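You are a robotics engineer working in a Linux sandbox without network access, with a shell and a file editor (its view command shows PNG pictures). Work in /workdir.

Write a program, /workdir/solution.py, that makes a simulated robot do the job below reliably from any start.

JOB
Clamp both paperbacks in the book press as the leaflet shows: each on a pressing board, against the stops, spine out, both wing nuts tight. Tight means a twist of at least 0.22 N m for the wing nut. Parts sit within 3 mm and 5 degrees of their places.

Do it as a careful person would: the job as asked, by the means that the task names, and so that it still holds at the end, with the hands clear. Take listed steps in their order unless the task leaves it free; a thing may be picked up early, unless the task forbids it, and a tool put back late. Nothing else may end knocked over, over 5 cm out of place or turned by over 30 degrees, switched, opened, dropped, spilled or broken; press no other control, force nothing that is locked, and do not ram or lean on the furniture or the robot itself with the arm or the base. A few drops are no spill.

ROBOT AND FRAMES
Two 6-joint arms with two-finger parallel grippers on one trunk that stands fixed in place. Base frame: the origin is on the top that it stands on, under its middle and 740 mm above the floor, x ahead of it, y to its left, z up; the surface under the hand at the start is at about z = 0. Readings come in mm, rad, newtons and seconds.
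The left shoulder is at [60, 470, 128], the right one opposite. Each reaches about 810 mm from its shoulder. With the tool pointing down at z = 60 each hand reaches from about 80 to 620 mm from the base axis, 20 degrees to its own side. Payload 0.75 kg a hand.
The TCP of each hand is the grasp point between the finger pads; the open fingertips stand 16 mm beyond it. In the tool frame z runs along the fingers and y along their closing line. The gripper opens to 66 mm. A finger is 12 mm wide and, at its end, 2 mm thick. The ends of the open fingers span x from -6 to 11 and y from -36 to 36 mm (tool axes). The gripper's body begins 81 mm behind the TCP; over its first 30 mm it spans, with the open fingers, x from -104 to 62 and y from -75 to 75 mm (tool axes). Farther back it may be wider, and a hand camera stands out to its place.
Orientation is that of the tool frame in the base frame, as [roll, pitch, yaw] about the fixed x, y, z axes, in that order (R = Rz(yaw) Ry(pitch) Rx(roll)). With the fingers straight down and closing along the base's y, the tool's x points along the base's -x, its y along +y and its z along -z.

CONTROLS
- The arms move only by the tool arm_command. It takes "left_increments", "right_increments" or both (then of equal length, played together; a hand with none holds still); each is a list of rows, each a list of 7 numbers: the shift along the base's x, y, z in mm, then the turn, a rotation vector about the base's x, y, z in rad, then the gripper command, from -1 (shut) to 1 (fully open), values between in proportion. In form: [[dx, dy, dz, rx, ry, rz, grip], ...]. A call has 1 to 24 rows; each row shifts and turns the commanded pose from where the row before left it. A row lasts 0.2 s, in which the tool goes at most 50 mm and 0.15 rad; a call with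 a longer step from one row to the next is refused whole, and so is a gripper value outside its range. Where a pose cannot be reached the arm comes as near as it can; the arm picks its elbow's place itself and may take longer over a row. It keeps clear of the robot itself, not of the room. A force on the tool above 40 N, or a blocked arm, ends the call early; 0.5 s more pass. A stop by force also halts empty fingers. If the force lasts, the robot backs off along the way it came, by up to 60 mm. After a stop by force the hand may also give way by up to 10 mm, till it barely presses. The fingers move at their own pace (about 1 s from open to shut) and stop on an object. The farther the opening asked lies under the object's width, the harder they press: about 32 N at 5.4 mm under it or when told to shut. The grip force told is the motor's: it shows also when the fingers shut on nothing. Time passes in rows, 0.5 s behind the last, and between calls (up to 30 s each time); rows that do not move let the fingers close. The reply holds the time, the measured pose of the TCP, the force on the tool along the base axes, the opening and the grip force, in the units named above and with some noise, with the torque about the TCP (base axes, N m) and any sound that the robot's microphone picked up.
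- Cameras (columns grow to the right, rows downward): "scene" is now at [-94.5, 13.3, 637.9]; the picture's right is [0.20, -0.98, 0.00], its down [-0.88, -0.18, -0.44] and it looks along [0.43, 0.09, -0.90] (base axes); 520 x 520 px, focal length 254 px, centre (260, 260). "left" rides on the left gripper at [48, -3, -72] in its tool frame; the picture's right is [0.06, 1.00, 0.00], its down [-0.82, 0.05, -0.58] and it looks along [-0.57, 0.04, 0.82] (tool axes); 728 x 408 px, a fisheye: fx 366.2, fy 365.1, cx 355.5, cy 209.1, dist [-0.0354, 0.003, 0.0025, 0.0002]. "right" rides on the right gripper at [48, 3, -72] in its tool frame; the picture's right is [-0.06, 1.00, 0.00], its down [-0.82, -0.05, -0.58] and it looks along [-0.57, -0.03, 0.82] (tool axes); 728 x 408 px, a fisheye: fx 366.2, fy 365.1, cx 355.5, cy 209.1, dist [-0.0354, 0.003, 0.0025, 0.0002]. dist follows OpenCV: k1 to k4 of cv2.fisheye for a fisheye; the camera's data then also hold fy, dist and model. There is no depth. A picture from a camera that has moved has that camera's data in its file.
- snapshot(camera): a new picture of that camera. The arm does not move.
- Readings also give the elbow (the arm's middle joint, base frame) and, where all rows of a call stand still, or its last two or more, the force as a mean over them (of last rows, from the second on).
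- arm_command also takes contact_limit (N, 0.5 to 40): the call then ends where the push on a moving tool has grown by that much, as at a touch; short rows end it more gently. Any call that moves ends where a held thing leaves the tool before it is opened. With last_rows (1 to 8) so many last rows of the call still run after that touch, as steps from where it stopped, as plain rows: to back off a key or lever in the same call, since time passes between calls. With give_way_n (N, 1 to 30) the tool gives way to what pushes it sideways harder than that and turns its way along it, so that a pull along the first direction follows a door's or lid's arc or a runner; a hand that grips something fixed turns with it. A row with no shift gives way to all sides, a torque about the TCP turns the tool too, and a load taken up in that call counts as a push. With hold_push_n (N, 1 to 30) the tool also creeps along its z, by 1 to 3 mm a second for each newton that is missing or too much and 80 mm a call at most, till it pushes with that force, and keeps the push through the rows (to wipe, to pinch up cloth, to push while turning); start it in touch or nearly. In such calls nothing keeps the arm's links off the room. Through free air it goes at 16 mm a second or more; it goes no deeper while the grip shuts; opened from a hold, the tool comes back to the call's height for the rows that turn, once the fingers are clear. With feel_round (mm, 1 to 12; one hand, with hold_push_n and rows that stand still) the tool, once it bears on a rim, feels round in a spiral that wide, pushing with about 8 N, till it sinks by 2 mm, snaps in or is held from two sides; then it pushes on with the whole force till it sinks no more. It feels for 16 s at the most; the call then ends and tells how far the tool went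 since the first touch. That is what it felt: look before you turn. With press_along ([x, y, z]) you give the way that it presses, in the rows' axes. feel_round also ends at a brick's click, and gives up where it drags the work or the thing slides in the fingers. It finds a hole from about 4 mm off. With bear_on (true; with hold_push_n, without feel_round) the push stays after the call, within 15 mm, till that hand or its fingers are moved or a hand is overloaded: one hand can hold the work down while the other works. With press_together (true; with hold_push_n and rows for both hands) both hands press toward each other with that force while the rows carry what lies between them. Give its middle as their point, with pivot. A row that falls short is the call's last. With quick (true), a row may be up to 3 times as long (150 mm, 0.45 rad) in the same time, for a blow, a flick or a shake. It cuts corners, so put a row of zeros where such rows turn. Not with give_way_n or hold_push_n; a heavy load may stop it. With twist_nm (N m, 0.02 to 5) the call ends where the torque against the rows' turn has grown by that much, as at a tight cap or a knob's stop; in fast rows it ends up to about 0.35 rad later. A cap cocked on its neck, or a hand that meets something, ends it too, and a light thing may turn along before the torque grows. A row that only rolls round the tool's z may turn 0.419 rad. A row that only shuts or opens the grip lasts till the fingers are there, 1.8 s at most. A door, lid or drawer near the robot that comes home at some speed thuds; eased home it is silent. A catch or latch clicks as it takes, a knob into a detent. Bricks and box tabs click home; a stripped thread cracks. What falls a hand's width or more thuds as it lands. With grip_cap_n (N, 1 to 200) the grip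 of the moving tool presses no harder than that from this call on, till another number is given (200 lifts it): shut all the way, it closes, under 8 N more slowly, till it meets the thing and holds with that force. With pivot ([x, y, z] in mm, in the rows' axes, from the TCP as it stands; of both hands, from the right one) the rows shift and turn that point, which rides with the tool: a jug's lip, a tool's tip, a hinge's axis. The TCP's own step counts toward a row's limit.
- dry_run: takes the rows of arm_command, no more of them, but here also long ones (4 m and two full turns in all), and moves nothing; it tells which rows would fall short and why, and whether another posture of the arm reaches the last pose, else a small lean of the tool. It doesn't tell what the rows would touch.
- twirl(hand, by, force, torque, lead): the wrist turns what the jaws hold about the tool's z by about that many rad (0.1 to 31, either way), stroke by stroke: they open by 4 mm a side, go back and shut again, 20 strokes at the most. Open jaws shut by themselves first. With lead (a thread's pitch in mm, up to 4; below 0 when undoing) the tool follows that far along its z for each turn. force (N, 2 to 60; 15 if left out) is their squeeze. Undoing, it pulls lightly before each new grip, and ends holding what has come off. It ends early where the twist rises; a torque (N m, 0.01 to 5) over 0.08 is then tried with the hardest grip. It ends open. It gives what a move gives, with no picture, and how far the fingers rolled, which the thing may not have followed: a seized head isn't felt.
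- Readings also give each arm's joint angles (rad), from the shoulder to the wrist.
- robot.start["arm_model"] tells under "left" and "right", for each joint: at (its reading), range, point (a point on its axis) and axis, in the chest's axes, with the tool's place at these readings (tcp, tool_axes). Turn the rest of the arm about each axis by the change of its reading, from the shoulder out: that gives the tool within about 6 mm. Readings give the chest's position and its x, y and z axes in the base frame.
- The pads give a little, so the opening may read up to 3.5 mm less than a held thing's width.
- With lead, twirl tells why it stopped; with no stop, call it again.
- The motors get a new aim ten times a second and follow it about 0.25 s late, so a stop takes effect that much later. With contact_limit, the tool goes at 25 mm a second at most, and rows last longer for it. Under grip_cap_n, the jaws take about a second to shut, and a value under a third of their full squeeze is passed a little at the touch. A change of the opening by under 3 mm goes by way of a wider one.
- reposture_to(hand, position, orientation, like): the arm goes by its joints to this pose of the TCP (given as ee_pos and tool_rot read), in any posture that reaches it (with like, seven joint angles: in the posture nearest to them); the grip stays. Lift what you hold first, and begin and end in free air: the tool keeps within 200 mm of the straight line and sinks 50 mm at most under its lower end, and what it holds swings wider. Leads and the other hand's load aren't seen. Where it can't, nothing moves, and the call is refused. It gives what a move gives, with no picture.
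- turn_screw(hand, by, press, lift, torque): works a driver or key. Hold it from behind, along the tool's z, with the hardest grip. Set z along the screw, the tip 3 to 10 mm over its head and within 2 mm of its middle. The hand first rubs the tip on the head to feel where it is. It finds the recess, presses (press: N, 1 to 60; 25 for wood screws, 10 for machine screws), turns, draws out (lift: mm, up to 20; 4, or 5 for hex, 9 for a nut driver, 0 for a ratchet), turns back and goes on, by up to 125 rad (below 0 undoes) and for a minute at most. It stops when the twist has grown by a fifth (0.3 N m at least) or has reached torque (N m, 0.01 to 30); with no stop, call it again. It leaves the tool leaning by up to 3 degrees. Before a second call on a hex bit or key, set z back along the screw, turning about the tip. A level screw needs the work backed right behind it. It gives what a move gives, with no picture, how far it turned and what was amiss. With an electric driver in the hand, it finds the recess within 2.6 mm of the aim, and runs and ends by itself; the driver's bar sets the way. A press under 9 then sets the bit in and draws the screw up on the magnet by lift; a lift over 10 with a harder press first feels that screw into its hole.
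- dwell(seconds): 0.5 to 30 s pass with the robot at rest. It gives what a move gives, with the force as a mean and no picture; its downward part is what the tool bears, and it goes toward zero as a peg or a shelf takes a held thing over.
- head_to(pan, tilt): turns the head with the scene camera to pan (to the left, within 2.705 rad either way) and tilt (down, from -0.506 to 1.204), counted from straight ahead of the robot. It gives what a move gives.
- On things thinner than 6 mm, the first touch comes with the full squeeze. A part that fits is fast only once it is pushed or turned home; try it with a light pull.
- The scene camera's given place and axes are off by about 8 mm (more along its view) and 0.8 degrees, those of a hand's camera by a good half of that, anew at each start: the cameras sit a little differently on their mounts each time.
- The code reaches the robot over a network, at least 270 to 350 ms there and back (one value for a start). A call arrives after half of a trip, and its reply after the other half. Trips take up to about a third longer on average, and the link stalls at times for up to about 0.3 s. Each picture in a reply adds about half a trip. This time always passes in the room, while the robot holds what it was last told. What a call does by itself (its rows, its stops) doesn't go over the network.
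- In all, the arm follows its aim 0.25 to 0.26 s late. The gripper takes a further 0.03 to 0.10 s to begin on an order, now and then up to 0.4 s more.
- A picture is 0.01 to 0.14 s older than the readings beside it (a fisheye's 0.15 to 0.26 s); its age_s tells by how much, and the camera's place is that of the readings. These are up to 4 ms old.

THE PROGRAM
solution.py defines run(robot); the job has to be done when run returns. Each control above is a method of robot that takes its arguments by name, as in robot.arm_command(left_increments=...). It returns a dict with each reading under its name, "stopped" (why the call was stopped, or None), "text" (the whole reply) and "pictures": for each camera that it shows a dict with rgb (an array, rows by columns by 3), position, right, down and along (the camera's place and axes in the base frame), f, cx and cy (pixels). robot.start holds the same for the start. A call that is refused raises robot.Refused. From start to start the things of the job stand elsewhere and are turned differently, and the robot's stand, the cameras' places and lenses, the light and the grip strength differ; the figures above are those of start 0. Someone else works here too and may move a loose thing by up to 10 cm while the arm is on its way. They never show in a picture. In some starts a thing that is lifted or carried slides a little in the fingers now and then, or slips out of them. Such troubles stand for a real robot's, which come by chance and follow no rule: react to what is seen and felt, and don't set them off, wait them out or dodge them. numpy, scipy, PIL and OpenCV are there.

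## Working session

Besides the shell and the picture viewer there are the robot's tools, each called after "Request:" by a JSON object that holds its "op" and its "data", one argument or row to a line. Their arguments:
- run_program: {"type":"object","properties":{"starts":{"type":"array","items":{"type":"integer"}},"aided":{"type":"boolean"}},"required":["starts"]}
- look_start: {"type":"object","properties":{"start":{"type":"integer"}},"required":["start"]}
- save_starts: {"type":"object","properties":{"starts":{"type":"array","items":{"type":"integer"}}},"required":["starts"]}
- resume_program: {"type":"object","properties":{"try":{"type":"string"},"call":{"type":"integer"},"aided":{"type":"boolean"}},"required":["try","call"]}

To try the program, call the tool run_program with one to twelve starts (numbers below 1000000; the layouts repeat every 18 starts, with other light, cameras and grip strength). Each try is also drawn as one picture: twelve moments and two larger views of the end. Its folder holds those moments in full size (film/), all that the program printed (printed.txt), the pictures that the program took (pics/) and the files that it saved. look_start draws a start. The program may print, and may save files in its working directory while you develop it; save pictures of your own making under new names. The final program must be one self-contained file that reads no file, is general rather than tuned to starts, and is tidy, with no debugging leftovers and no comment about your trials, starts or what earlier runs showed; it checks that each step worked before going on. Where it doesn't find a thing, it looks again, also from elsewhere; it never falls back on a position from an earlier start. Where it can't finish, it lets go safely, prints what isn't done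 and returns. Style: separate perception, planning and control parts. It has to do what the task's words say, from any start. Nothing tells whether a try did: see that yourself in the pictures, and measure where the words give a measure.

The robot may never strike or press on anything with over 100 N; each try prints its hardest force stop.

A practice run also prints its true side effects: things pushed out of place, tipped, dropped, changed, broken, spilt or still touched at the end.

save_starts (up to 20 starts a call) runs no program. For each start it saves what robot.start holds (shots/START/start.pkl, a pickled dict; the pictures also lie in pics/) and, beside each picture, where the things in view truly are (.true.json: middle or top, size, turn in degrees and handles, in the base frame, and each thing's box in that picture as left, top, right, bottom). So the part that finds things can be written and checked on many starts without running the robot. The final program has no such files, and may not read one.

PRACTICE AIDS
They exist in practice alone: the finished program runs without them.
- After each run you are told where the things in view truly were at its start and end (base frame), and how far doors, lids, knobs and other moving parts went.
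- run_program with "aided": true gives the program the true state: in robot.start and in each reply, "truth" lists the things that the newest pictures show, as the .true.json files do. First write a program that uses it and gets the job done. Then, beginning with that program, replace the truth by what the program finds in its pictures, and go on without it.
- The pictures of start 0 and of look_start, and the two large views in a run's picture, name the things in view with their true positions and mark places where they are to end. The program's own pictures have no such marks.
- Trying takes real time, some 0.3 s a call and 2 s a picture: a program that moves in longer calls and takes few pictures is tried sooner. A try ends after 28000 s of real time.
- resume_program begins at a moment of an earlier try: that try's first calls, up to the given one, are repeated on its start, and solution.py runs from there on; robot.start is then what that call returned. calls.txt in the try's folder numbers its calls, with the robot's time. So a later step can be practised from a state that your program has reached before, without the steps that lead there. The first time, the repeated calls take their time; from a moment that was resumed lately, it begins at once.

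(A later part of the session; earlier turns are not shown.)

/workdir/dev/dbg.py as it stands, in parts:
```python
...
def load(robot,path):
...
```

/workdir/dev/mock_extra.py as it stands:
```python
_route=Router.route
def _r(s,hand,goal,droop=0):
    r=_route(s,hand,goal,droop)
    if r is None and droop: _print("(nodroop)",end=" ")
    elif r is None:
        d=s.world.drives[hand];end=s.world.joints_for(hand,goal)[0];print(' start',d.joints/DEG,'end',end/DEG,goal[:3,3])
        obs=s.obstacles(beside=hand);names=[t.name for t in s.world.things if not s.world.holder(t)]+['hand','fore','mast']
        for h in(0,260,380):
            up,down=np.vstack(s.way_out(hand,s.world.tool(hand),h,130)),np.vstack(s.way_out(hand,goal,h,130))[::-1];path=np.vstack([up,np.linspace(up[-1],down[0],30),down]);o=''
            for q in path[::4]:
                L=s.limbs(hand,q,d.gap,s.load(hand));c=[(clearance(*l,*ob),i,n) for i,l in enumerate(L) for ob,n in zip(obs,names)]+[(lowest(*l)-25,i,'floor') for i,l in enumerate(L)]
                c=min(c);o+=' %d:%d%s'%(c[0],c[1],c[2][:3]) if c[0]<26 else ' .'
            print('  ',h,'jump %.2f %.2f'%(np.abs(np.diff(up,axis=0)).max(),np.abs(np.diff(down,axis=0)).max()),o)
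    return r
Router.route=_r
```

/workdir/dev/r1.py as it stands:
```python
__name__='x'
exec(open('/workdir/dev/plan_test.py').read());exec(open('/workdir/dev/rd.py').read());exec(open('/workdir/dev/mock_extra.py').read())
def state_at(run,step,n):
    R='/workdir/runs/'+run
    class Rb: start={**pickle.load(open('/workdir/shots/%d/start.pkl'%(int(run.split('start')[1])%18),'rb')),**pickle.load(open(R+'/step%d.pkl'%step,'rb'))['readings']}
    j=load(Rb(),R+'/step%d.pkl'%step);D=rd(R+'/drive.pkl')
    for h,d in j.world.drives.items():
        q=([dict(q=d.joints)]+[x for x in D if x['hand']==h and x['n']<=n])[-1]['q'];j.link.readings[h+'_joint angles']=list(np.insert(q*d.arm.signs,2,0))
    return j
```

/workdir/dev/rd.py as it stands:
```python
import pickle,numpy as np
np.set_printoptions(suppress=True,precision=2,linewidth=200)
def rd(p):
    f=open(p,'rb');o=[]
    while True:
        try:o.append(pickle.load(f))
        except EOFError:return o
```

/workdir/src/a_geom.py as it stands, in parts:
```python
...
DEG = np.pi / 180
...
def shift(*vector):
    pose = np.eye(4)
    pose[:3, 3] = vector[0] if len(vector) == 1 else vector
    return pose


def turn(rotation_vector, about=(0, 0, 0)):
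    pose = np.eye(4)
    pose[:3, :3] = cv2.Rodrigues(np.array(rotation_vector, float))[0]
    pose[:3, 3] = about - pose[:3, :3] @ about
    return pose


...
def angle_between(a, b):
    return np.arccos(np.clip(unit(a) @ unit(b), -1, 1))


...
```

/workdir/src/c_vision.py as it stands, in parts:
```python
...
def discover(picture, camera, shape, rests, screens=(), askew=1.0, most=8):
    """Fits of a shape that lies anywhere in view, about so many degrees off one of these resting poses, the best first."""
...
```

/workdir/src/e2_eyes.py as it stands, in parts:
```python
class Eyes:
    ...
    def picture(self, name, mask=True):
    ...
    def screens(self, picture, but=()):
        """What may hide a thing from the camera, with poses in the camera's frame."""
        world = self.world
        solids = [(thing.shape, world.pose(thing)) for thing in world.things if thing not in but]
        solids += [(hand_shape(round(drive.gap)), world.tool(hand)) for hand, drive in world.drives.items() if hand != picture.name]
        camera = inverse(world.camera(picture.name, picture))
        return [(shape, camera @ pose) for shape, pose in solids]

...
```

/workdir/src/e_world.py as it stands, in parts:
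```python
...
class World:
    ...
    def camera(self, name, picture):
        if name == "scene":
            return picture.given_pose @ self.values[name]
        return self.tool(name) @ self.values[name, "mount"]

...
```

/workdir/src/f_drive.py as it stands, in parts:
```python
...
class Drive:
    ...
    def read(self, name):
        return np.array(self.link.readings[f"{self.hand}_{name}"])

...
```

```bash
cd /workdir && grep -n -E "STEP|PRINT|STOPPED|SOUND|PLAN|SCAN|EXAMINE|hold" runs/031_start77/log.txt | tail -70 | cut -c1-220
```

```text
472:[430] SCAN [('press', [366, 21, 67], -169), ('parts', [357, -218, 15], -90), ('leafl', [634, 60, 133], -85), ('wing ', [380, -327, 9], 32)]
473:[433] EXAMINE [('wing ', [277, 4, 134], 178, np.float64(1.0)), ('wing ', [373, -322, 19], -147, np.float64(1.0))]
474:[433] PLAN wing nut places 0 0.1s ('right', 'grasp', [31], 'final', array([454.5,  38.3, 128.7,  -0.1,  -0.2,  41. ]))
476:[436]  see right parts holder OK (137 0.91 0.90) chi 1 d [ 0.7  0.7  0.2  0.1  0.1 -0. ] at [ 356.7 -218.3   15.2] yaw -89.7 up [-0.1  0.1 57.3] 
478:[438]  see right parts holder OK (70 0.63 0.94) chi 3 d [ 0.1  0.5 -0.6 -0.1  0.3  0. ] at [ 356.9 -218.3   15.1] yaw -89.6 up [-0.1  0.  57.3] 
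480:[440]  see right parts holder OK (49 0.59 0.98) chi 4 d [-0.1  0.8 -0.2 -0.1  0.   0.1] at [ 357.1 -218.3   15. ] yaw -89.6 up [-0.1  0.  57.3] 
481:[443] PRINT Trouble: the wing nut slipped out.
483:[444] STOPPED arm_command stopped in row 1 (right hand): the held thing left the tool; the commanded pose is now the measured one
486:[451] SCAN [('press', [366, 21, 67], -169), ('parts', [357, -218, 15], -90), ('leafl', [634, 60, 133], -85), ('wing ', [396, -357, 20], 173)]
487:[454] EXAMINE [('wing ', [278, 4, 134], 178, np.float64(1.0))]
489:[457] SCAN [('press', [367, 21, 67], -169), ('parts', [357, -218, 15], -90), ('leafl', [634, 60, 133], -85), ('wing ', [390, -366, 16], 47)]
490:[459] EXAMINE [('wing ', [278, 4, 134], 178, np.float64(1.0))]
492:[462] SCAN [('press', [367, 21, 67], -169), ('parts', [358, -218, 15], -90), ('leafl', [634, 60, 133], -85), ('wing ', [394, -362, 16], 24)]
493:[465] EXAMINE [('wing ', [278, 4, 134], 178, np.float64(1.0))]
495:[469] SCAN [('press', [367, 21, 67], -169), ('parts', [358, -218, 15], -90), ('leafl', [634, 60, 133], -85), ('wing ', [392, -354, 24], 165)]
496:[471] EXAMINE [('wing ', [278, 4, 134], 178, np.float64(1.0))]
497:[476] EXAMINE [('wing ', [278, 4, 134], 178, np.float64(1.0)), ('wing ', [396, -361, 9], 30, np.float64(-0.45))]
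498:[479] EXAMINE [('wing ', [278, 4, 134], 178, np.float64(1.0))]
500:[482] SCAN [('press', [367, 21, 67], -169), ('parts', [358, -218, 15], -90), ('leafl', [634, 60, 133], -85), ('wing ', [387, -350, 31], 171)]
501:[484] EXAMINE [('wing ', [278, 4, 134], 178, np.float64(1.0)), ('wing ', [399, -366, 10], 16, np.float64(-0.46))]
502:[484] PLAN wing nut places 0 0.2s ('right', 'grasp', [51], 'final', array([ 455.2,   38.4,  128.8,    0.3,    0. , -169. ]))
504:[488]  see right parts holder OK (85 0.99 0.70) chi 3 d [-0.2  1.8  0.9  0.1  0.9 -0.1] at [ 357.6 -218.3   14.9] yaw -89.7 up [-0.1 -0.  57.3] 
506:[490]  see right parts holder OK (76 0.99 0.77) chi 4 d [ 0.8  0.5  2.1 -0.4  0.7  0.1] at [ 357.5 -218.5   15. ] yaw -89.7 up [-0.1 -0.1 57.3] 
508:[492]  see right parts holder OK (88 0.99 0.74) chi 2 d [-0.   0.6  1.2 -0.2  0.7 -0.1] at [ 357.5 -218.6   14.9] yaw -89.7 up [-0.1 -0.1 57.3] 
510:[496] hold right at [ 397.8 -379.8   50.7]  F [ -1.2  -0.7 -10.3] T [ 0.01 -0.35 -0.17] gap 41.6 23.6
511:[497] STOPPED arm_command stopped in row 1 (right hand): the held thing left the tool; the commanded pose is now the measured one
512:[497] PRINT Trouble: the right hand was stopped in row 1 (right hand): the held thing left the tool; the commanded pose is now the measured one.
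516:[506] SCAN [('press', [367, 21, 67], -169), ('parts', [357, -219, 15], -90), ('leafl', [634, 60, 133], -85), ('wing ', [335, -362, 23], 98)]
517:[509] EXAMINE [('wing ', [278, 4, 134], 178, np.float64(1.0)), ('wing ', [346, -369, 10], 95, np.float64(1.0))]
518:[509] PLAN wing nut places 0 0.1s None
521:[512] SCAN [('press', [367, 21, 67], -169), ('parts', [357, -219, 15], -90), ('leafl', [634, 60, 133], -85), ('wing ', [345, -369, 9], 95)]
522:[512] PLAN wing nut places 4245 6.4s ('right', 'grasp', [0], 'via', array([130.,  30.,   0.,   0.,   0.,  30.]))
524:[515]  see right parts holder OK (189 0.93 0.97) chi 3 d [ 0.9  0.4  0.6 -0.2 -0.1  0. ] at [ 357.5 -218.8   15. ] yaw -89.6 up [-0.  -0.1 57.3] 
526:[517]  see right parts holder OK (108 0.98 0.85) chi 1 d [ 0.1  0.4  0.2 -0.1  0.2  0. ] at [ 357.6 -218.8   15. ] yaw -89.6 up [-0.  -0.1 57.3] 
528:[519]  see right parts holder OK (108 1.00 0.75) chi 0 d [-0.  -0.   0.2  0.1  0.2  0.1] at [ 357.6 -218.8   15. ] yaw -89.6 up [-0.  -0.1 57.3] 
530:[523] hold right at [ 342.4 -368.    56.8]  F [ -1.6   0.5 -10.1] T [ 0.2  -0.35 -0.01] gap 41.9 23.4
532:[526] hold right at [131.2  30.9  64.6]  F [ -1.6 -11.1   0.5] T [-0.41 -0.04  0.06] gap 41.9 23.6
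534:[532] PLAN wing nut places 0 0.1s ('left', 'grasp', [2], 'final', array([455.2,  38. , 128.9,  -0.1,  -0.3,  55.9]))
536:[537]  see left parts holder OK (458 0.88 0.59) chi 1 d [ 0.2  0.3  0.9  0.2 -0.   0.1] at [ 357.6 -218.8   15.1] yaw -89.6 up [-0.1 -0.1 57.3] 
538:[540]  see left parts holder OK (405 0.83 0.49) chi 0 d [-0.  -0.1  0.1  0.1  0.   0. ] at [ 357.6 -218.8   15. ] yaw -89.6 up [-0.1 -0.1 57.3] 
540:[542]  see left parts holder OK (381 0.85 0.44) chi 1 d [ 0.4 -0.2  0.3  0.2  0.1  0. ] at [ 357.6 -218.8   15. ] yaw -89.6 up [-0.1 -0.1 57.3] 
542:[546] hold left at [128.6  31.9  60.5]  F [ -0.5  -0.2 -10.3] T [-0.27  0.1  -0.15] gap 41.9 23.4
543:[547] STOPPED arm_command stopped in row 9 (left hand): the held thing left the tool; the commanded pose is now the measured one
544:[547] PRINT Trouble: the left hand was stopped in row 9 (left hand): the held thing left the tool; the commanded pose is now the measured one.
548:[556] SCAN [('press', [367, 21, 67], -169), ('parts', [358, -219, 15], -90), ('leafl', [634, 60, 133], -85), ('wing ', [92, 158, 15], 144)]
549:[559] EXAMINE [('wing ', [278, 4, 134], 178, np.float64(1.0))]
551:[562] SCAN [('press', [367, 21, 67], -169), ('parts', [358, -219, 15], -90), ('leafl', [634, 60, 133], -85), ('wing ', [92, 160, 16], 138)]
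552:[565] EXAMINE [('wing ', [278, 4, 134], 178, np.float64(1.0))]
554:[569] SCAN [('press', [367, 21, 67], -169), ('parts', [358, -219, 15], -90), ('leafl', [634, 60, 133], -85), ('wing ', [91, 157, 17], 144)]
555:[571] EXAMINE [('wing ', [278, 4, 134], 178, np.float64(1.0))]
557:[574] SCAN [('press', [367, 21, 67], -169), ('parts', [358, -219, 15], -90), ('leafl', [634, 60, 133], -85), ('wing ', [92, 157, 17], 145)]
558:[577] EXAMINE [('wing ', [278, 4, 134], 178, np.float64(1.0))]
559:[579] EXAMINE [('wing ', [278, 4, 134], 178, np.float64(1.0))]
560:[581] EXAMINE [('wing ', [278, 4, 134], 178, np.float64(1.0))]
561:[585] EXAMINE [('wing ', [278, 4, 134], 178, np.float64(1.0))]
562:[588] EXAMINE [('wing ', [278, 4, 134], 178, np.float64(1.0))]
563:[591] EXAMINE [('wing ', [278, 4, 134], 178, np.float64(1.0))]
564:[593] EXAMINE [('wing ', [278, 4, 134], 178, np.float64(1.0))]
565:[596] EXAMINE [('wing ', [278, 4, 134], 178, np.float64(1.0))]
566:[599] EXAMINE [('wing ', [278, 4, 134], 178, np.float64(1.0))]
567:[603] EXAMINE [('wing ', [278, 4, 134], 178, np.float64(1.0))]
568:[606] EXAMINE [('wing ', [278, 4, 134], 178, np.float64(1.0))]
569:[610] EXAMINE [('wing ', [278, 4, 134], 178, np.float64(1.0))]
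570:[612] EXAMINE [('wing ', [278, 4, 134], 178, np.float64(1.0))]
571:[615] EXAMINE [('wing ', [278, 4, 134], 178, np.float64(1.0))]
572:[617] EXAMINE [('wing ', [278, 4, 134], 178, np.float64(1.0))]
573:[617] PRINT Trouble: the wing nut isn't to be seen.
577:[624] SCAN [('press', [367, 21, 67], -169), ('parts', [358, -219, 15], -90), ('leafl', [634, 60, 133], -85), ('wing ', [93, 155, 20], 158)]
578:[624] STEP 8 park t 1642.7 cpu 321
580:[624] PRINT Not done: screw on the second wing nut, tighten the wing nuts.
```

```bash
cd /workdir && ls runs/031_start77/pics | grep png | tail -32 | tr '\n' ' '; ls runs/031_start77 | grep ov_ | tail -24 | tr '\n' ' '; cat dev/mont.py dev/crop.py /tmp/d2.py; cat dev/dbg.py | head -150
```

```text
563_right.png 565_right.png 569_right.png 572_right.png 578_right.png 583_left.png 587_left.png 589_left.png 593_left.png 603_scene.png 606_left.png 609_scene.png 612_left.png 616_scene.png 618_left.png 621_scene.png 624_left.png 626_left.png 628_left.png 632_right.png 635_right.png 638_left.png 641_left.png 644_right.png 647_right.png 651_left.png 654_left.png 658_right.png 660_right.png 663_left.png 665_left.png 673_scene.png ov_0462_scene.jpg ov_0469_scene.jpg ov_0482_scene.jpg ov_0488_right.jpg ov_0490_right.jpg ov_0492_right.jpg ov_0496_right.jpg ov_0506_scene.jpg ov_0512_scene.jpg ov_0515_right.jpg ov_0517_right.jpg ov_0519_right.jpg ov_0523_right.jpg ov_0526_right.jpg ov_0532_right.jpg ov_0537_left.jpg ov_0540_left.jpg ov_0542_left.jpg ov_0546_left.jpg ov_0556_scene.jpg ov_0562_scene.jpg ov_0569_scene.jpg ov_0574_scene.jpg ov_0624_scene.jpg import sys,glob
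from PIL import Image,ImageDraw
# usage: mont.py out cols scale rot files...
out,cols,sc,rot=sys.argv[1],int(sys.argv[2]),float(sys.argv[3]),int(sys.argv[4])
fs=sys.argv[5:]
ims=[]
for f in fs:
    im=Image.open(f).convert('RGB')
    if rot and im.size[0]!=im.size[1]: im=im.rotate(rot)
    im=im.resize((int(im.size[0]*sc),int(im.size[1]*sc)),Image.LANCZOS)
    ImageDraw.Draw(im).text((3,3),f.split('/')[-1],fill=(255,255,0))
    ims.append(im)
W=max(i.size[0] for i in ims);H=max(i.size[1] for i in ims)
M=Image.new('RGB',(W*cols,H*((len(ims)+cols-1)//cols)))
for k,i in enumerate(ims): M.paste(i,(W*(k%cols),H*(k//cols)))
M.save(out)
import sys
from PIL import Image,ImageDraw
# crop.py out scale x0 y0 x1 y1 files...  (hand pictures from pics/ are turned by 180 like the overlays)
out,sc=sys.argv[1],int(sys.argv[2]);box=tuple(map(int,sys.argv[3:7]));ims=[]
for f in sys.argv[7:]:
    im=Image.open(f).convert('RGB')
    if '/pics/' in f and im.size[0]!=im.size[1]: im=im.rotate(180)
    im=im.crop(box);im=im.resize((im.size[0]*sc,im.size[1]*sc),Image.BICUBIC);ImageDraw.Draw(im).text((3,3),f.split('/')[-1],fill=(255,255,0));ims.append(im)
n=max(1,1500//ims[0].size[0]);W,H=ims[0].size
M=Image.new('RGB',(W*min(n,len(ims)),H*((len(ims)+n-1)//n)))
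for k,i in enumerate(ims): M.paste(i,(W*(k%n),H*(k//n)))
M.save(out)
__name__='x'
exec(open('/workdir/dev/rematch.py').read())
exec(open('/workdir/dev/r1.py').read().replace("__name__='x'",""))
def pic(j,f,name):
    d=json.load(open(f[:-4]+'.json'));d=d.get('camera',d) if isinstance(d.get('camera'),dict) else d;d['rgb']=np.array(Image.open(f).convert('RGB'))
    j.link.call=lambda *a,**k:dict(pictures={name:d});_S['n']=0
    return j.eyes.picture(name)
for n,f,name in ((224,'263_left','left'),(237,'277_left','left'),(218,'257_scene','scene')):
  for askew in (1,6):
    j=state_at('029_start71',3,n);_S['job']=j;p=pic(j,'/workdir/runs/029_start71/pics/%s.png'%f,name);t=time.time()
    cam=j.world.camera(name,p)
    F=discover(p,cam,j.boards[1].shape,[shift(h*Z) for h in [4,22,*range(50,135,14)]],j.eyes.screens(p),askew)
    _print(n,askew,'%.1fs'%(time.time()-t),*['| %d %.2f %.2f %s'%(x.count,x.share,x.contrast,tw(cam@x.pose).round()) for x in F[:2]])
import time,pickle
np.set_printoptions(suppress=True,precision=1,linewidth=190)
_log=open('log.txt','w');_t0=time.time();_S={}
def log(*a):
    print('[%3d]'%_S.get('n',0),*a,file=_log);_log.flush()
def tw(T): return to_twist(T)*[1,1,1,1/DEG,1/DEG,1/DEG]
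_call=Link.call
def _c(self,control,**k):
    r=_call(self,control,**k);_S['n']=_S.get('n',0)+1;_S['link']=self
    if r.get('stopped'): log('STOPPED',control,r['stopped'])
    for w in('thud','click','crack','sound'):
        if w in r.get('text',''): log('SOUND',[l for l in r['text'].split('\n') if w in l]);break
    if r.get('truth'): _S.setdefault('truth',{}).update({n:[t for t in r['truth'] if t['name']==n] for n in{t['name'] for t in r['truth']}})
    return r
Link.call=_c
def truth(name):
    return [(t['centre'],t['yaw'],t['tilt']) for t in _S.get('truth',{}).get(name,[])]
_pic=Eyes.picture
def _p(self,name,**k):
    p=_pic(self,name,**k);p.n=_S['n'];p.k=_S['k']=_S.get('k',0)+1;p.over=p.data['rgb'][:,:,::-1].copy();return p
Eyes.picture=_p
def _draw(p,shape,T,col,screens=()):
    s=Sighting(p,shape,T,screens)
    for x in s.pixels[s.clear]: cv2.circle(p.over,tuple((x*8).round().astype(int)),6,col,-1,cv2.LINE_AA,3)
    cv2.imwrite('ov_%04d_%s.jpg'%(p.n,p.name),p.over[::-1,::-1] if p.name!='scene' else p.over,[1,88])
_match=match
def match(picture,shape,expected,cov,screens=()):
    f=_match(picture,shape,expected,cov,screens)
    if _S.get('record'):
        with open('matches.pkl','ab') as o: pickle.dump(dict(n=picture.n,k=picture.k,name=picture.name,clear=np.packbits(picture.clear>0),white=_S['job'].eyes.white[picture.name],what=_S.get('what'),colour=shape.colour,expected=expected,cov=cov,screens=[(a.boxes,b) for a,b in screens],pose=f.pose,share=f.share,count=f.count,contrast=f.contrast),o)
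    _S.setdefault('fits',[]).append(f);return f
_see=Eyes.see
def _s(self,p,thing,**k):
    _S['what']=thing.name;w=self.world;rel=w.relation(p.name,p,thing);P0=w.pose(thing);_S['fits']=[];sc=self.screens(p,[thing]);cov=w.covariance.copy()
    f=_see(self,p,thing,**k);g=f or _S['fits'][0]
    c2=w.covariance;w.covariance=cov;chi=w.weigh(g,rel)[2];w.covariance=c2
    _draw(p,thing.shape,g.pose,(0,0,255) if f else (255,0,255),sc)
    _S['what']=None;P=w.pose(thing);mid=shift(thing.shape.bounds.mean(0))
    log(' see',p.name,thing.name,'OK' if f else 'FAIL',' '.join('(%d %.2f %.2f)'%(x.count,x.share,x.contrast) for x in _S['fits']),'chi %.0f'%chi,'d',tw(inverse(rel[0]@mid)@g.pose@mid),'at',(P@mid)[:3,3],'yaw %.1f'%(yaw_of(P)/DEG),'up',P[:3,2]/DEG,('held %s'%tw(_S['job'].grasps[w.holder(thing)].pose@w.values[thing]) if w.holder(thing) else ''))
    return f
Eyes.see=_s
def state(h,goal=None,tag=''):
    d=h.drive;P=h.pose
    log(tag,h.name,'at',P[:3,3],('err %s %s'%(P[:3,3]-goal[:3,3],rotation_of(P@inverse(goal))/DEG) if goal is not None else ''),'F',d.read('contact_force'),'T',np.array2string(d.read('torque'),precision=2),'gap',d.gap,d.read('grasp_force'))
def calib(w):
    for h in HANDS: log(h,'off',w.values[h,'offsets']/DEG,'sd',np.sqrt(np.diag(w.covariance)[w.slots[h,'offsets']])/DEG,'mount',tw(inverse(MOUNTS[h])@w.values[h,'mount']),'slack',tw(w.values[h,'slack']))
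    log('scene',tw(w.values['scene']))

_leg=Planner.next_leg
def _l(self,thing,targets,between=()):
    t=time.process_time();r=_leg(self,thing,targets,between)
    log('PLAN',thing.name,'places',len(between),'%.1fs'%(time.process_time()-t),r and (r.hand,'grasp',[i for i,g in enumerate(thing.grasps) if g is r.grasp],'final' if r.final else 'via',tw(r.stop.poses[0])))
    return r
Planner.next_leg=_l
def everything(j): return [j.press,j.leaflet]+j.boards+j.books+[j.platen]+j.nuts+[j.rack,j.clutter]
def save(j,tag):
    E=everything(j);k=lambda x:E.index(x) if isinstance(x,Thing) else x;w=j.world
    d=dict(values={k(a):v for a,v in w.values.items()},slots={k(a):v for a,v in w.slots.items()},cov=w.covariance,carrier={k(a):k(b) for a,b in w.carrier.items()},last=w.last,
      drives={h:(x.aim,x.sag,x.opening,x.lead) for h,x in w.drives.items()},readings={a:v for a,v in j.link.readings.items() if a!='truth'},white=j.eyes.white,doubtful={k(a):v for a,v in j.eyes.doubtful.items()},grasps={h:tuple(g) for h,g in j.grasps.items()},clutter=j.clutter.shape.boxes,n=_S['n'],extra=_S.get('extra'))
    pickle.dump(d,open('%s.pkl'%tag,'wb'));log('SAVED',tag,'call',_S['n'])
def load(robot,path):
    d=pickle.load(open(path,'rb'))
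    class R:
        start={**d['readings'],**{k:v for k,v in robot.start.items() if k!='pictures'},'pictures':pickle.load(open('/workdir/shots/0/start.pkl','rb'))['pictures']}
        def __getattr__(s,n): return getattr(robot,n)
    j=Job(R());E=everything(j);k=lambda x:E[x] if isinstance(x,int) else x;w=j.world
    w.values={k(a):v for a,v in d['values'].items()};w.slots={k(a):v for a,v in d['slots'].items()};w.covariance=d['cov'];w.carrier={k(a):k(b) for a,b in d['carrier'].items()};w.last=d['last']
    for h,x in w.drives.items():
        x.aim,x.sag,x.opening,x.lead=d['drives'][h];log(h,'joint diff',(x.joints-np.array(d['readings'][h+'_joint angles'])[x.arm.used]*x.arm.signs)*1000)
    j.clutter.shape.boxes=d.get('clutter',j.clutter.shape.boxes);j.eyes.white=d['white'];j.eyes.doubtful={k(a):v for a,v in d['doubtful'].items()} if 'doubtful' in d else {k(a):v<32 for a,v in d['pixels'].items()};j.grasps={h:Grasp(*g) for h,g in d['grasps'].items()};_S['n']=d['n'];_S['job']=j;_S['extra']=d.get('extra')
    return j

_follow=Drive.follow
def _fo(self,path,touching=False,**k):
    q0=self.joints;r=_follow(self,path,touching,**k)
    if _S.get('record'):
        with open('drive.pkl','ab') as o: pickle.dump(dict(n=_S['n'],hand=self.hand,q0=q0,goal=np.array(path[-1]),before=np.array(path[max(-2,-len(path))]),q=self.joints,aim=self.aim,sag=self.sag,touching=touching,F=self.read('contact_force'),T=self.read('torque'),tool=self.arm.tool(self.joints),screws=self.arm.screws(self.joints),held=getattr(_S['job'].world.held(self.hand),'name',None)),o)
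    return r
Drive.follow=_fo

import traceback
import builtins;_print=builtins.print
def print(*a,**k):
    _print(*a,**k)
    if 'file' not in k: log('PRINT',*a)
def _wrap(cls,name,before=None,after=None):
    f=getattr(cls,name)
    @functools.wraps(f)
    def g(self,*a,**k):
        if before: before(self,*a,**k)
        r=f(self,*a,**k)
        if after: after(self,r,*a,**k)
        return r
    setattr(cls,name,g)
def _ch(j,r,hand,*a,**k):
    t=j.world.held(hand.name);state(hand,None,'hold')
    if np.hypot(*j.in_press(t)[:2,3])<160: log('   in press',t.name,tw(j.in_press(t)),'holes %s'%j.holes(t)[:,2] if t in j.boards+[j.platen] else '')
_wrap(Job,'check_hold',after=_ch)
_wrap(Job,'inspect',after=lambda j,r,h,t:log('INSPECT',t.name,r,tw(j.in_press(t))))
_wrap(Job,'push_book',before=lambda j,b,h,s,e:log('PUSH',s,'%.1f'%e,j.misfit(b,h)/(1,1,DEG)),after=lambda j,r,b,h,s,e:log('PUSHED',s,r,j.misfit(b,h)/(1,1,DEG)))
_wrap(Job,'seat_book',after=lambda j,r,b,h:log('SEATED',j.misfit(b,h)/(1,1,DEG)))
_wrap(Job,'get_clear',before=lambda j,h:state(h,None,'CLEAR'))
_wrap(Job,'calibrate',after=lambda j,r:calib(j.world))
_wrap(Job,'scan',after=lambda j,r,*a:log('SCAN',[(t.name[:5],list(map(round,j.middle_of(t))),round(yaw_of(j.world.pose(t))/DEG)) for t in j.world.things if t not in j.world.carrier and t is not j.clutter]))
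_wrap(Planner,'turner',after=lambda p,r,n:_S.__setitem__('turner',r))
def _rn(j,h,n):
    _S['rolls']=[];_S['j6']=h.drive.joints[5];_S['off']=(inverse(j.world.pose(n))@h.pose@shift(16*Z))[:3,3]
_wrap(Job,'reach_nut',after=_rn)
_wrap(Drive,'roll',after=lambda d,r,a,*x,**k:_S.setdefault('rolls',[]).append('%.0f:%.2f'%((d.joints[5]-_S.get('j6',0))/DEG,d.twist)))
_wrap(Job,'turn_nut',after=lambda j,r,n,limit=None:log('TURN',j.nuts.index(n),_S['turner'][0],'lean %.0f'%(np.linalg.norm(_S['turner'][1])/DEG),'limit',limit,r,'level %.1f'%j.nut_level(n),'off',_S['off'],' '.join(_S['rolls'])))
def _at(j,step):
    _S['job']=j;_S['step']=_S.get('step',-1)+1;log('STEP',_S['step'],getattr(step,'func',step).__name__,'t',j.link.readings['time_s'],'cpu %.0f'%time.process_time())
    if _S['step']: save(j,'step%d'%_S['step'])
_wrap(Job,'attempt',before=_at)
_att=Job.attempt
def _a2(j,step):
    try: return _att(j,step)
    except Exception: log('CRASH',traceback.format_exc()[-900:]);raise
Job.attempt=_a2
_wrap(Router,'route',after=lambda s,r,h,g,d=0:(r is None) and log('NOROUTE',h,'%.2f'%d,g[:3,3]))
_run=run
def run(robot):
    _S['step']=-1;_S['n']=0;_S['record']=type(robot).__name__!='Mock'
    try: _run(robot)
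    except Exception: print(traceback.format_exc()[-700:])
def resume(robot,path,step):
    j=load(robot,path);steps=j.steps()[step:];_S['step']=step-1
    try:
        while steps and j.attempt(steps[0][1]): steps.pop(0)
        j.leave();print('left',len(steps))
    except Exception: print(traceback.format_exc()[-700:])
_wrap(Job,'examine',after=lambda j,r,kind,*a:log('EXAMINE',[(t.name[:5],list(map(round,j.middle_of(t))),round(yaw_of(j.world.pose(t))/DEG),round(j.world.pose(t)[2,2],2)) for t in kind if t in j.world.values]))
```

```bash
cd /workdir && P=runs/031_start77/pics; python dev/mont.py /tmp/a.png 2 1 180 $P/606_left.png $P/612_left.png $P/618_left.png $P/624_left.png; python dev/crop.py /tmp/b.png 6 130 240 330 400 $P/603_scene.png; grep -i "wing" runs/031_start77/printed.txt | head; cat dev/r1.py
```

```text
Trouble: the wing nut slipped out.
Trouble: the wing nut isn't to be seen.
Not done: screw on the second wing nut, tighten the wing nuts.
__name__='x'
exec(open('/workdir/dev/plan_test.py').read());exec(open('/workdir/dev/rd.py').read());exec(open('/workdir/dev/mock_extra.py').read())
def state_at(run,step,n):
    R='/workdir/runs/'+run
    class Rb: start={**pickle.load(open('/workdir/shots/%d/start.pkl'%(int(run.split('start')[1])%18),'rb')),**pickle.load(open(R+'/step%d.pkl'%step,'rb'))['readings']}
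    j=load(Rb(),R+'/step%d.pkl'%step);D=rd(R+'/drive.pkl')
    for h,d in j.world.drives.items():
        q=([dict(q=d.joints)]+[x for x in D if x['hand']==h and x['n']<=n])[-1]['q'];j.link.readings[h+'_joint angles']=list(np.insert(q*d.arm.signs,2,0))
    return j
```

View /tmp/a.png

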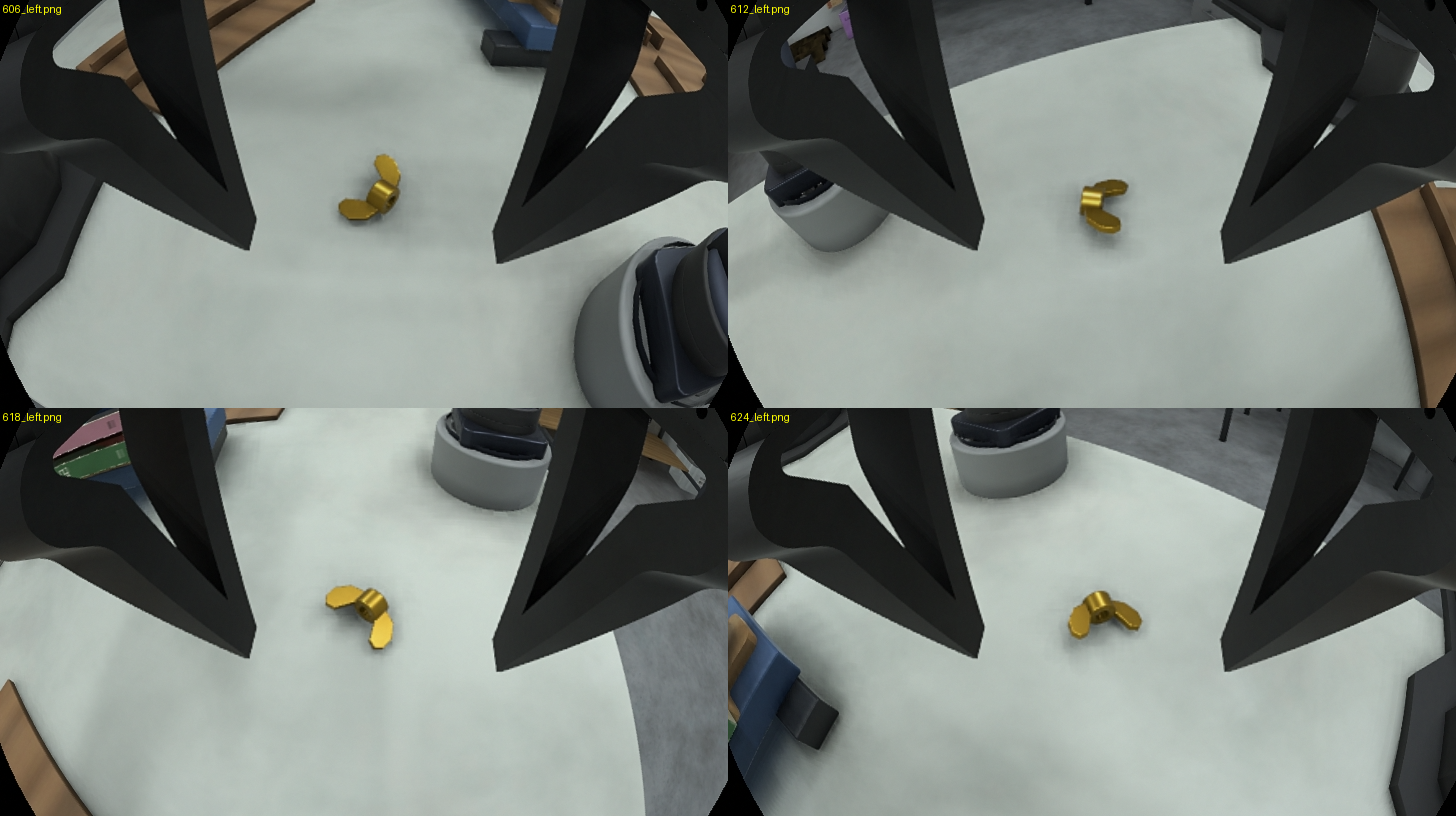

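```bash
cd /workdir && grep -n "def nut_shape" -A22 src/b_parts.py; cat > /tmp/d3.py <<'E'
__name__='x'
exec(open('/workdir/dev/rematch.py').read())
exec(open('/workdir/dev/r1.py').read().replace("__name__='x'",""))
def pic(j,f,name):
    d=json.load(open(f[:-4]+'.json'));d=d.get('camera',d) if isinstance(d.get('camera'),dict) else d;d['rgb']=np.array(Image.open(f).convert('RGB'))
    j.link.call=lambda *a,**k:dict(pictures={name:d});_S['n']=0
    return j.eyes.picture(name)
for n,f,name in ((559,'606_left','left'),(565,'612_left','left'),(571,'618_left','left'),(577,'624_left','left')):
  for ang,z in ((117,12.5),(90,8),(75,6),(105,10),(140,18)):
    j=state_at('031_start77',7,n);_S['job']=j;p=pic(j,'/workdir/runs/031_start77/pics/%s.png'%f,name);t=time.time()
    cam=j.world.camera(name,p)
    F=discover(p,cam,j.nuts[1].shape,[shift(0,0,z)@turn(ang*DEG*X)],j.eyes.screens(p),3)
    _print(n,ang,'%.1fs'%(time.time()-t),*['| %d %.2f %.2f %s tilt %.0f'%(x.count,x.share,x.contrast,(cam@x.pose)[:3,3].round(),angle_between((cam@x.pose)[:3,2],Z)/DEG) for x in F[:2]])
E
python /tmp/d3.py 2>&1 | tail -30
```

```text
134:def nut_shape():
135-    """The origin is under the hub; the wings stand along x."""
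136-    shape = Shape("brass", 1.8, glossy=True)
137-    shape.rod(0, 0, 7.95, 0, 11.6)
138-    shape.hole(0, 0, 4.25, 11.6)
139-    shape.hole(0, 0, 4.25, 0, -Z)
140-    wing = [(7.8, 2.9), (16.1, 6.0), (21.5, 14.3), (21.5, 21.2), (18.3, 24), (13.3, 24), (7.8, 11.7)]
141-    for side in (-1, 1):
142-        shape.prism(wing, -2, 2, from_axes(side * X, Z, -side * Y, 0 * Z))
143-        shape.solid((side * 12.5, -2, 13), (side * 21, 2, 22))
144-        shape.solid((side * 7, -2, 6), (side * 16, 2, 13))
145-    return shape
146-
147-
148-RACK_SLOTS = {"green": (-85, 55), "pink": (-29.5, 55)}
149-
150-
151-def rack_shape():
152-    """The parts holder: a plate with ribs on either side of each book, and two rails."""
153-    shape = Shape("wood")
154-    shape.prism([(-120, -140), (120, -140), (120, 140), (-120, 140)], 0, 8)
155-    shape.solid((-120, -140, 0), (120, 140, 5))
156-    for (colour, (x, y)), side in itertools.product(RACK_SLOTS.items(), (-1, 1)):
559 117 3.3s | 154 0.67 0.40 [ 89. 150.  11.] tilt 112 | 160 0.53 0.29 [ 83. 153.  11.] tilt 119
559 90 3.7s | 157 0.71 0.51 [ 89. 149.  12.] tilt 94 | 156 0.62 0.45 [ 88. 148.  13.] tilt 89
559 75 3.6s | 123 0.62 0.35 [ 87. 148.  13.] tilt 74 | 122 0.60 0.34 [ 82. 171.  -1.] tilt 75
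559 105 3.5s | 156 0.61 0.42 [ 90. 149.  10.] tilt 105 | 153 0.52 0.40 [ 87. 148.  17.] tilt 106
559 140 3.6s | 143 0.52 0.28 [100. 148.  20.] tilt 134 | 137 0.40 0.31 [ 93. 152.  31.] tilt 144
565 117 3.5s | 91 0.44 0.46 [120. 167.  10.] tilt 118 | 148 0.42 0.34 [ 84. 155.   7.] tilt 114
565 90 3.0s | 156 0.61 0.42 [ 82. 153.  -1.] tilt 86 | 143 0.56 0.22 [ 84. 151.  -3.] tilt 89
565 75 2.6s | 148 0.46 0.44 [ 86. 153.  -0.] tilt 75 | 105 0.48 0.28 [104. 152.  -2.] tilt 68
565 105 3.1s | 115 0.57 0.49 [ 83. 154.   3.] tilt 102 | 154 0.51 0.24 [ 94. 147.  10.] tilt 102
565 140 2.9s | 98 0.53 0.21 [104. 149.  28.] tilt 145 | 153 0.52 0.22 [ 93. 153.  16.] tilt 135
571 117 3.5s | 122 0.61 0.36 [ 88. 150.  13.] tilt 117 | 153 0.53 0.29 [ 80. 152.   2.] tilt 119
571 90 3.1s | 133 0.59 0.44 [ 89. 152.  12.] tilt 90 | 141 0.56 0.36 [ 88. 148.   3.] tilt 86
571 75 3.5s | 137 0.66 0.61 [ 90. 151.   9.] tilt 81 | 148 0.64 0.47 [ 88. 147.   2.] tilt 75
571 105 3.6s | 140 0.53 0.33 [ 88. 151.  14.] tilt 108 | 123 0.59 0.28 [ 81. 154.   6.] tilt 107
571 140 3.0s | 149 0.51 0.43 [ 92. 154.  21.] tilt 139 | 145 0.58 0.28 [ 82. 146.   2.] tilt 137
577 117 3.5s | 132 0.56 0.40 [ 83. 153.   7.] tilt 118 | 138 0.55 0.33 [ 87. 151.   8.] tilt 117
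577 90 3.1s | 153 0.77 0.66 [ 83. 148.  -2.] tilt 89 | 154 0.76 0.58 [ 83. 148.  -2.] tilt 88
577 75 3.3s | 157 0.62 0.48 [ 83. 150.  -6.] tilt 73 | 156 0.58 0.44 [ 82. 150.  -6.] tilt 73
577 105 2.3s | 149 0.56 0.44 [ 86. 149.   6.] tilt 103 | 145 0.57 0.34 [ 82. 155.   6.] tilt 109
577 140 2.4s | 148 0.59 0.43 [ 85. 152.  10.] tilt 143 | 148 0.50 0.32 [ 86. 156.  13.] tilt 140
```

```bash
cd /workdir && P=runs/031_start77/pics; python dev/crop.py /tmp/b.png 6 310 140 430 250 $P/606_left.png $P/612_left.png $P/618_left.png $P/624_left.png; ls $P | grep png | sed -n '/^49/,/^56/p' | tr '\n' ' '; grep -i -E "wing" runs/031_start77/*.txt | grep -v log.txt | grep -v "calls.txt" | cut -c1-250 | head
```

```text
497_scene.png 500_right.png 503_scene.png 505_right.png 508_scene.png 511_right.png 515_scene.png 517_right.png 522_left.png 525_right.png 528_scene.png 530_right.png 534_right.png 536_right.png 538_right.png 542_right.png 552_scene.png 555_right.png 558_scene.png 561_right.png runs/031_start77/printed.txt:Trouble: the wing nut slipped out.
runs/031_start77/printed.txt:Trouble: the wing nut isn't to be seen.
runs/031_start77/printed.txt:Not done: screw on the second wing nut, tighten the wing nuts.
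```

View /tmp/b.png

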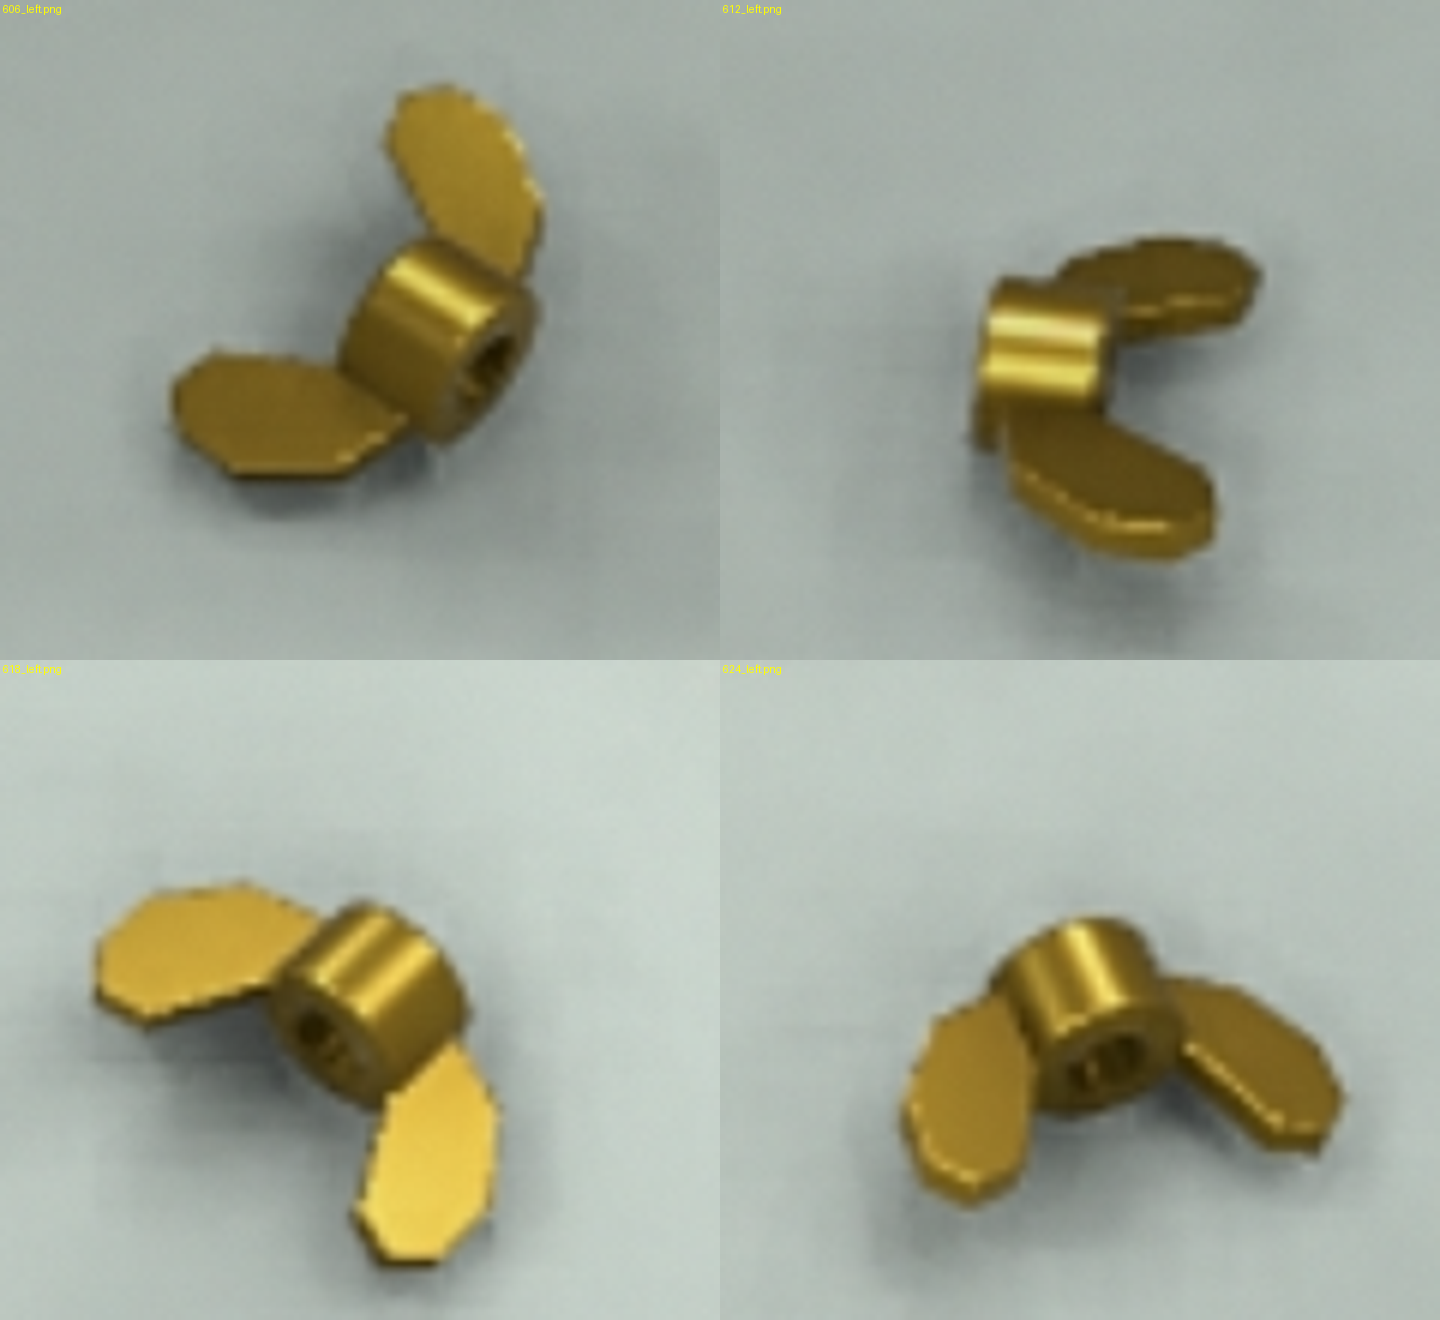

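```bash
cd /workdir && cat > /tmp/d4.py <<'E'
exec(open('/tmp/d3.py').read().split("for n,f,name")[0])
for n,f,name in ((559,'606_left','left'),(565,'612_left','left'),(571,'618_left','left'),(577,'624_left','left'),(454,'500_right','right'),(459,'505_right','right'),(465,'511_right','right'),(471,'517_right','right'),(484,'530_right','right')):
  for ang,z,roll in ((117,12.5,0),(90,8,16),(90,8,-16)):
    j=state_at('031_start77',7,n);_S['job']=j;p=pic(j,'/workdir/runs/031_start77/pics/%s.png'%f,name);t=time.time()
    cam=j.world.camera(name,p)
    F=discover(p,cam,j.nuts[1].shape,[shift(0,0,z+h)@turn(ang*DEG*X)@turn(roll*DEG*Z) for h in (4,22)],j.eyes.screens(p),1)
    _print(n,ang,roll,'%.1fs'%(time.time()-t),*['| %d %.2f %.2f %s up %s'%(x.count,x.share,x.contrast,(cam@x.pose)[:3,3].round(),np.array2string((cam@x.pose)[2,:3],precision=2)) for x in F[:2]])
E
python /tmp/d4.py 2>&1 | tail -30
```

```text
559 117 0 2.4s | 150 0.56 0.39 [ 89. 150.  12.] up [ 0.01  0.9  -0.44] | 153 0.59 0.32 [ 76. 148.  29.] up [-0.01  0.89 -0.45]
559 90 16 2.5s | 145 0.55 0.38 [ 93. 150.   5.] up [0.28 0.96 0.01] | 145 0.51 0.35 [ 88. 149.  13.] up [0.27 0.96 0.02]
559 90 -16 3.4s | 158 0.84 0.54 [ 89. 149.  11.] up [-0.29  0.96 -0.03] | 158 0.75 0.46 [ 89. 149.  13.] up [-0.26  0.97  0.03]
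565 117 0 3.0s | 100 0.43 0.42 [122. 166.  17.] up [ 0.01  0.89 -0.45] | 85 0.57 0.32 [ 99. 137.  36.] up [ 0.02  0.89 -0.45]
565 90 16 2.4s | 92 0.53 0.21 [ 98. 138.  28.] up [ 0.27  0.96 -0.02] | 118 0.57 0.18 [ 93. 148.   7.] up [ 0.28  0.96 -0.02]
565 90 -16 2.5s | 138 0.82 0.58 [ 87. 151.   6.] up [-0.27  0.96  0.01] | 139 0.78 0.50 [ 88. 151.   8.] up [-0.3   0.96 -0.01]
571 117 0 2.6s | 120 0.55 0.30 [ 88. 153.  18.] up [-0.01  0.89 -0.46] | 118 0.53 0.27 [ 87. 167.  34.] up [-0.02  0.89 -0.45]
571 90 16 3.0s | 132 0.55 0.26 [ 97. 145.  15.] up [ 0.29  0.96 -0.02] | 117 0.43 0.30 [102. 145.  15.] up [ 0.27  0.96 -0.01]
571 90 -16 3.2s | 142 0.86 0.61 [ 90. 149.   8.] up [-0.27  0.96  0.02] | 141 0.87 0.57 [ 89. 151.  10.] up [-0.26  0.96  0.01]
577 117 0 3.0s | 133 0.62 0.36 [ 85. 156.  10.] up [ 0.01  0.89 -0.46] | 122 0.57 0.27 [110. 164.  20.] up [ 0.02  0.89 -0.46]
577 90 16 2.9s | 155 0.49 0.25 [110. 157.  24.] up [0.28 0.96 0.01] | 142 0.44 0.26 [ 84. 160.   8.] up [ 0.29  0.96 -0.01]
577 90 -16 3.2s | 148 0.94 0.63 [ 89. 150.   8.] up [-0.28  0.96  0.02] | 148 0.89 0.64 [ 87. 150.   6.] up [-0.26  0.97  0.01]
454 117 0 2.9s | 157 0.53 0.26 [ 391. -358.   16.] up [-0.    0.89 -0.46] | 154 0.42 0.23 [ 371. -373.   29.] up [-0.01  0.89 -0.46]
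454 90 16 3.5s | 159 0.37 0.26 [ 397. -357.   14.] up [0.3  0.95 0.  ] | 147 0.46 0.18 [ 389. -358.    4.] up [0.26 0.97 0.01]
454 90 -16 3.4s | 147 0.84 0.49 [ 395. -358.    5.] up [-0.27  0.96  0.  ] | 147 0.79 0.44 [ 394. -357.    7.] up [-0.26  0.97 -0.01]
459 117 0 3.2s | 129 0.56 0.33 [ 393. -353.   10.] up [ 0.01  0.89 -0.46] | 144 0.56 0.29 [ 390. -362.    7.] up [ 0.01  0.9  -0.44]
459 90 16 3.6s | 153 0.47 0.34 [ 394. -352.    5.] up [ 0.27  0.96 -0.  ] | 148 0.49 0.31 [ 400. -361.   23.] up [ 0.26  0.97 -0.  ]
459 90 -16 3.9s | 158 0.82 0.58 [ 393. -355.    7.] up [-0.25  0.97  0.02] | 158 0.84 0.50 [ 394. -356.    9.] up [-0.25  0.97  0.02]
465 117 0 3.3s | 138 0.36 0.28 [ 404. -352.   11.] up [ 0.    0.89 -0.45] | 149 0.40 0.22 [ 398. -367.   12.] up [-0.01  0.89 -0.46]
465 90 16 3.1s | 148 0.44 0.20 [ 382. -373.   15.] up [ 0.26  0.96 -0.01] | 149 0.37 0.20 [ 387. -369.   25.] up [0.28 0.96 0.  ]
465 90 -16 4.1s | 159 0.65 0.15 [ 392. -356.    9.] up [-0.29  0.96  0.01] | 159 0.81 0.12 [ 392. -358.    7.] up [-0.28  0.96  0.  ]
471 117 0 3.7s | 150 0.45 0.27 [ 394. -357.   12.] up [-0.01  0.89 -0.46] | 155 0.41 0.26 [ 382. -375.   35.] up [ 0.01  0.9  -0.45]
471 90 16 3.7s | 148 0.57 0.21 [ 391. -360.    5.] up [0.28 0.96 0.01] | 143 0.46 0.18 [ 408. -375.   19.] up [ 0.25  0.97 -0.  ]
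471 90 -16 3.5s | 149 0.79 0.45 [ 395. -356.    9.] up [-0.29  0.96 -0.01] | 142 0.51 0.32 [ 387. -363.   13.] up [-0.29  0.96  0.  ]
484 117 0 3.5s | 101 0.77 0.25 [ 395. -357.   15.] up [-0.    0.89 -0.46] | 110 0.65 0.28 [ 394. -354.   10.] up [ 0.02  0.89 -0.45]
484 90 16 3.3s | 149 0.47 0.29 [ 395. -355.    8.] up [ 0.23  0.97 -0.  ] | 149 0.47 0.28 [ 395. -356.   10.] up [ 0.25  0.97 -0.01]
484 90 -16 3.8s | 152 0.93 0.39 [ 394. -355.    7.] up [-0.28  0.96  0.  ] | 152 0.94 0.38 [ 394. -356.    8.] up [-0.29  0.96  0.  ]
```

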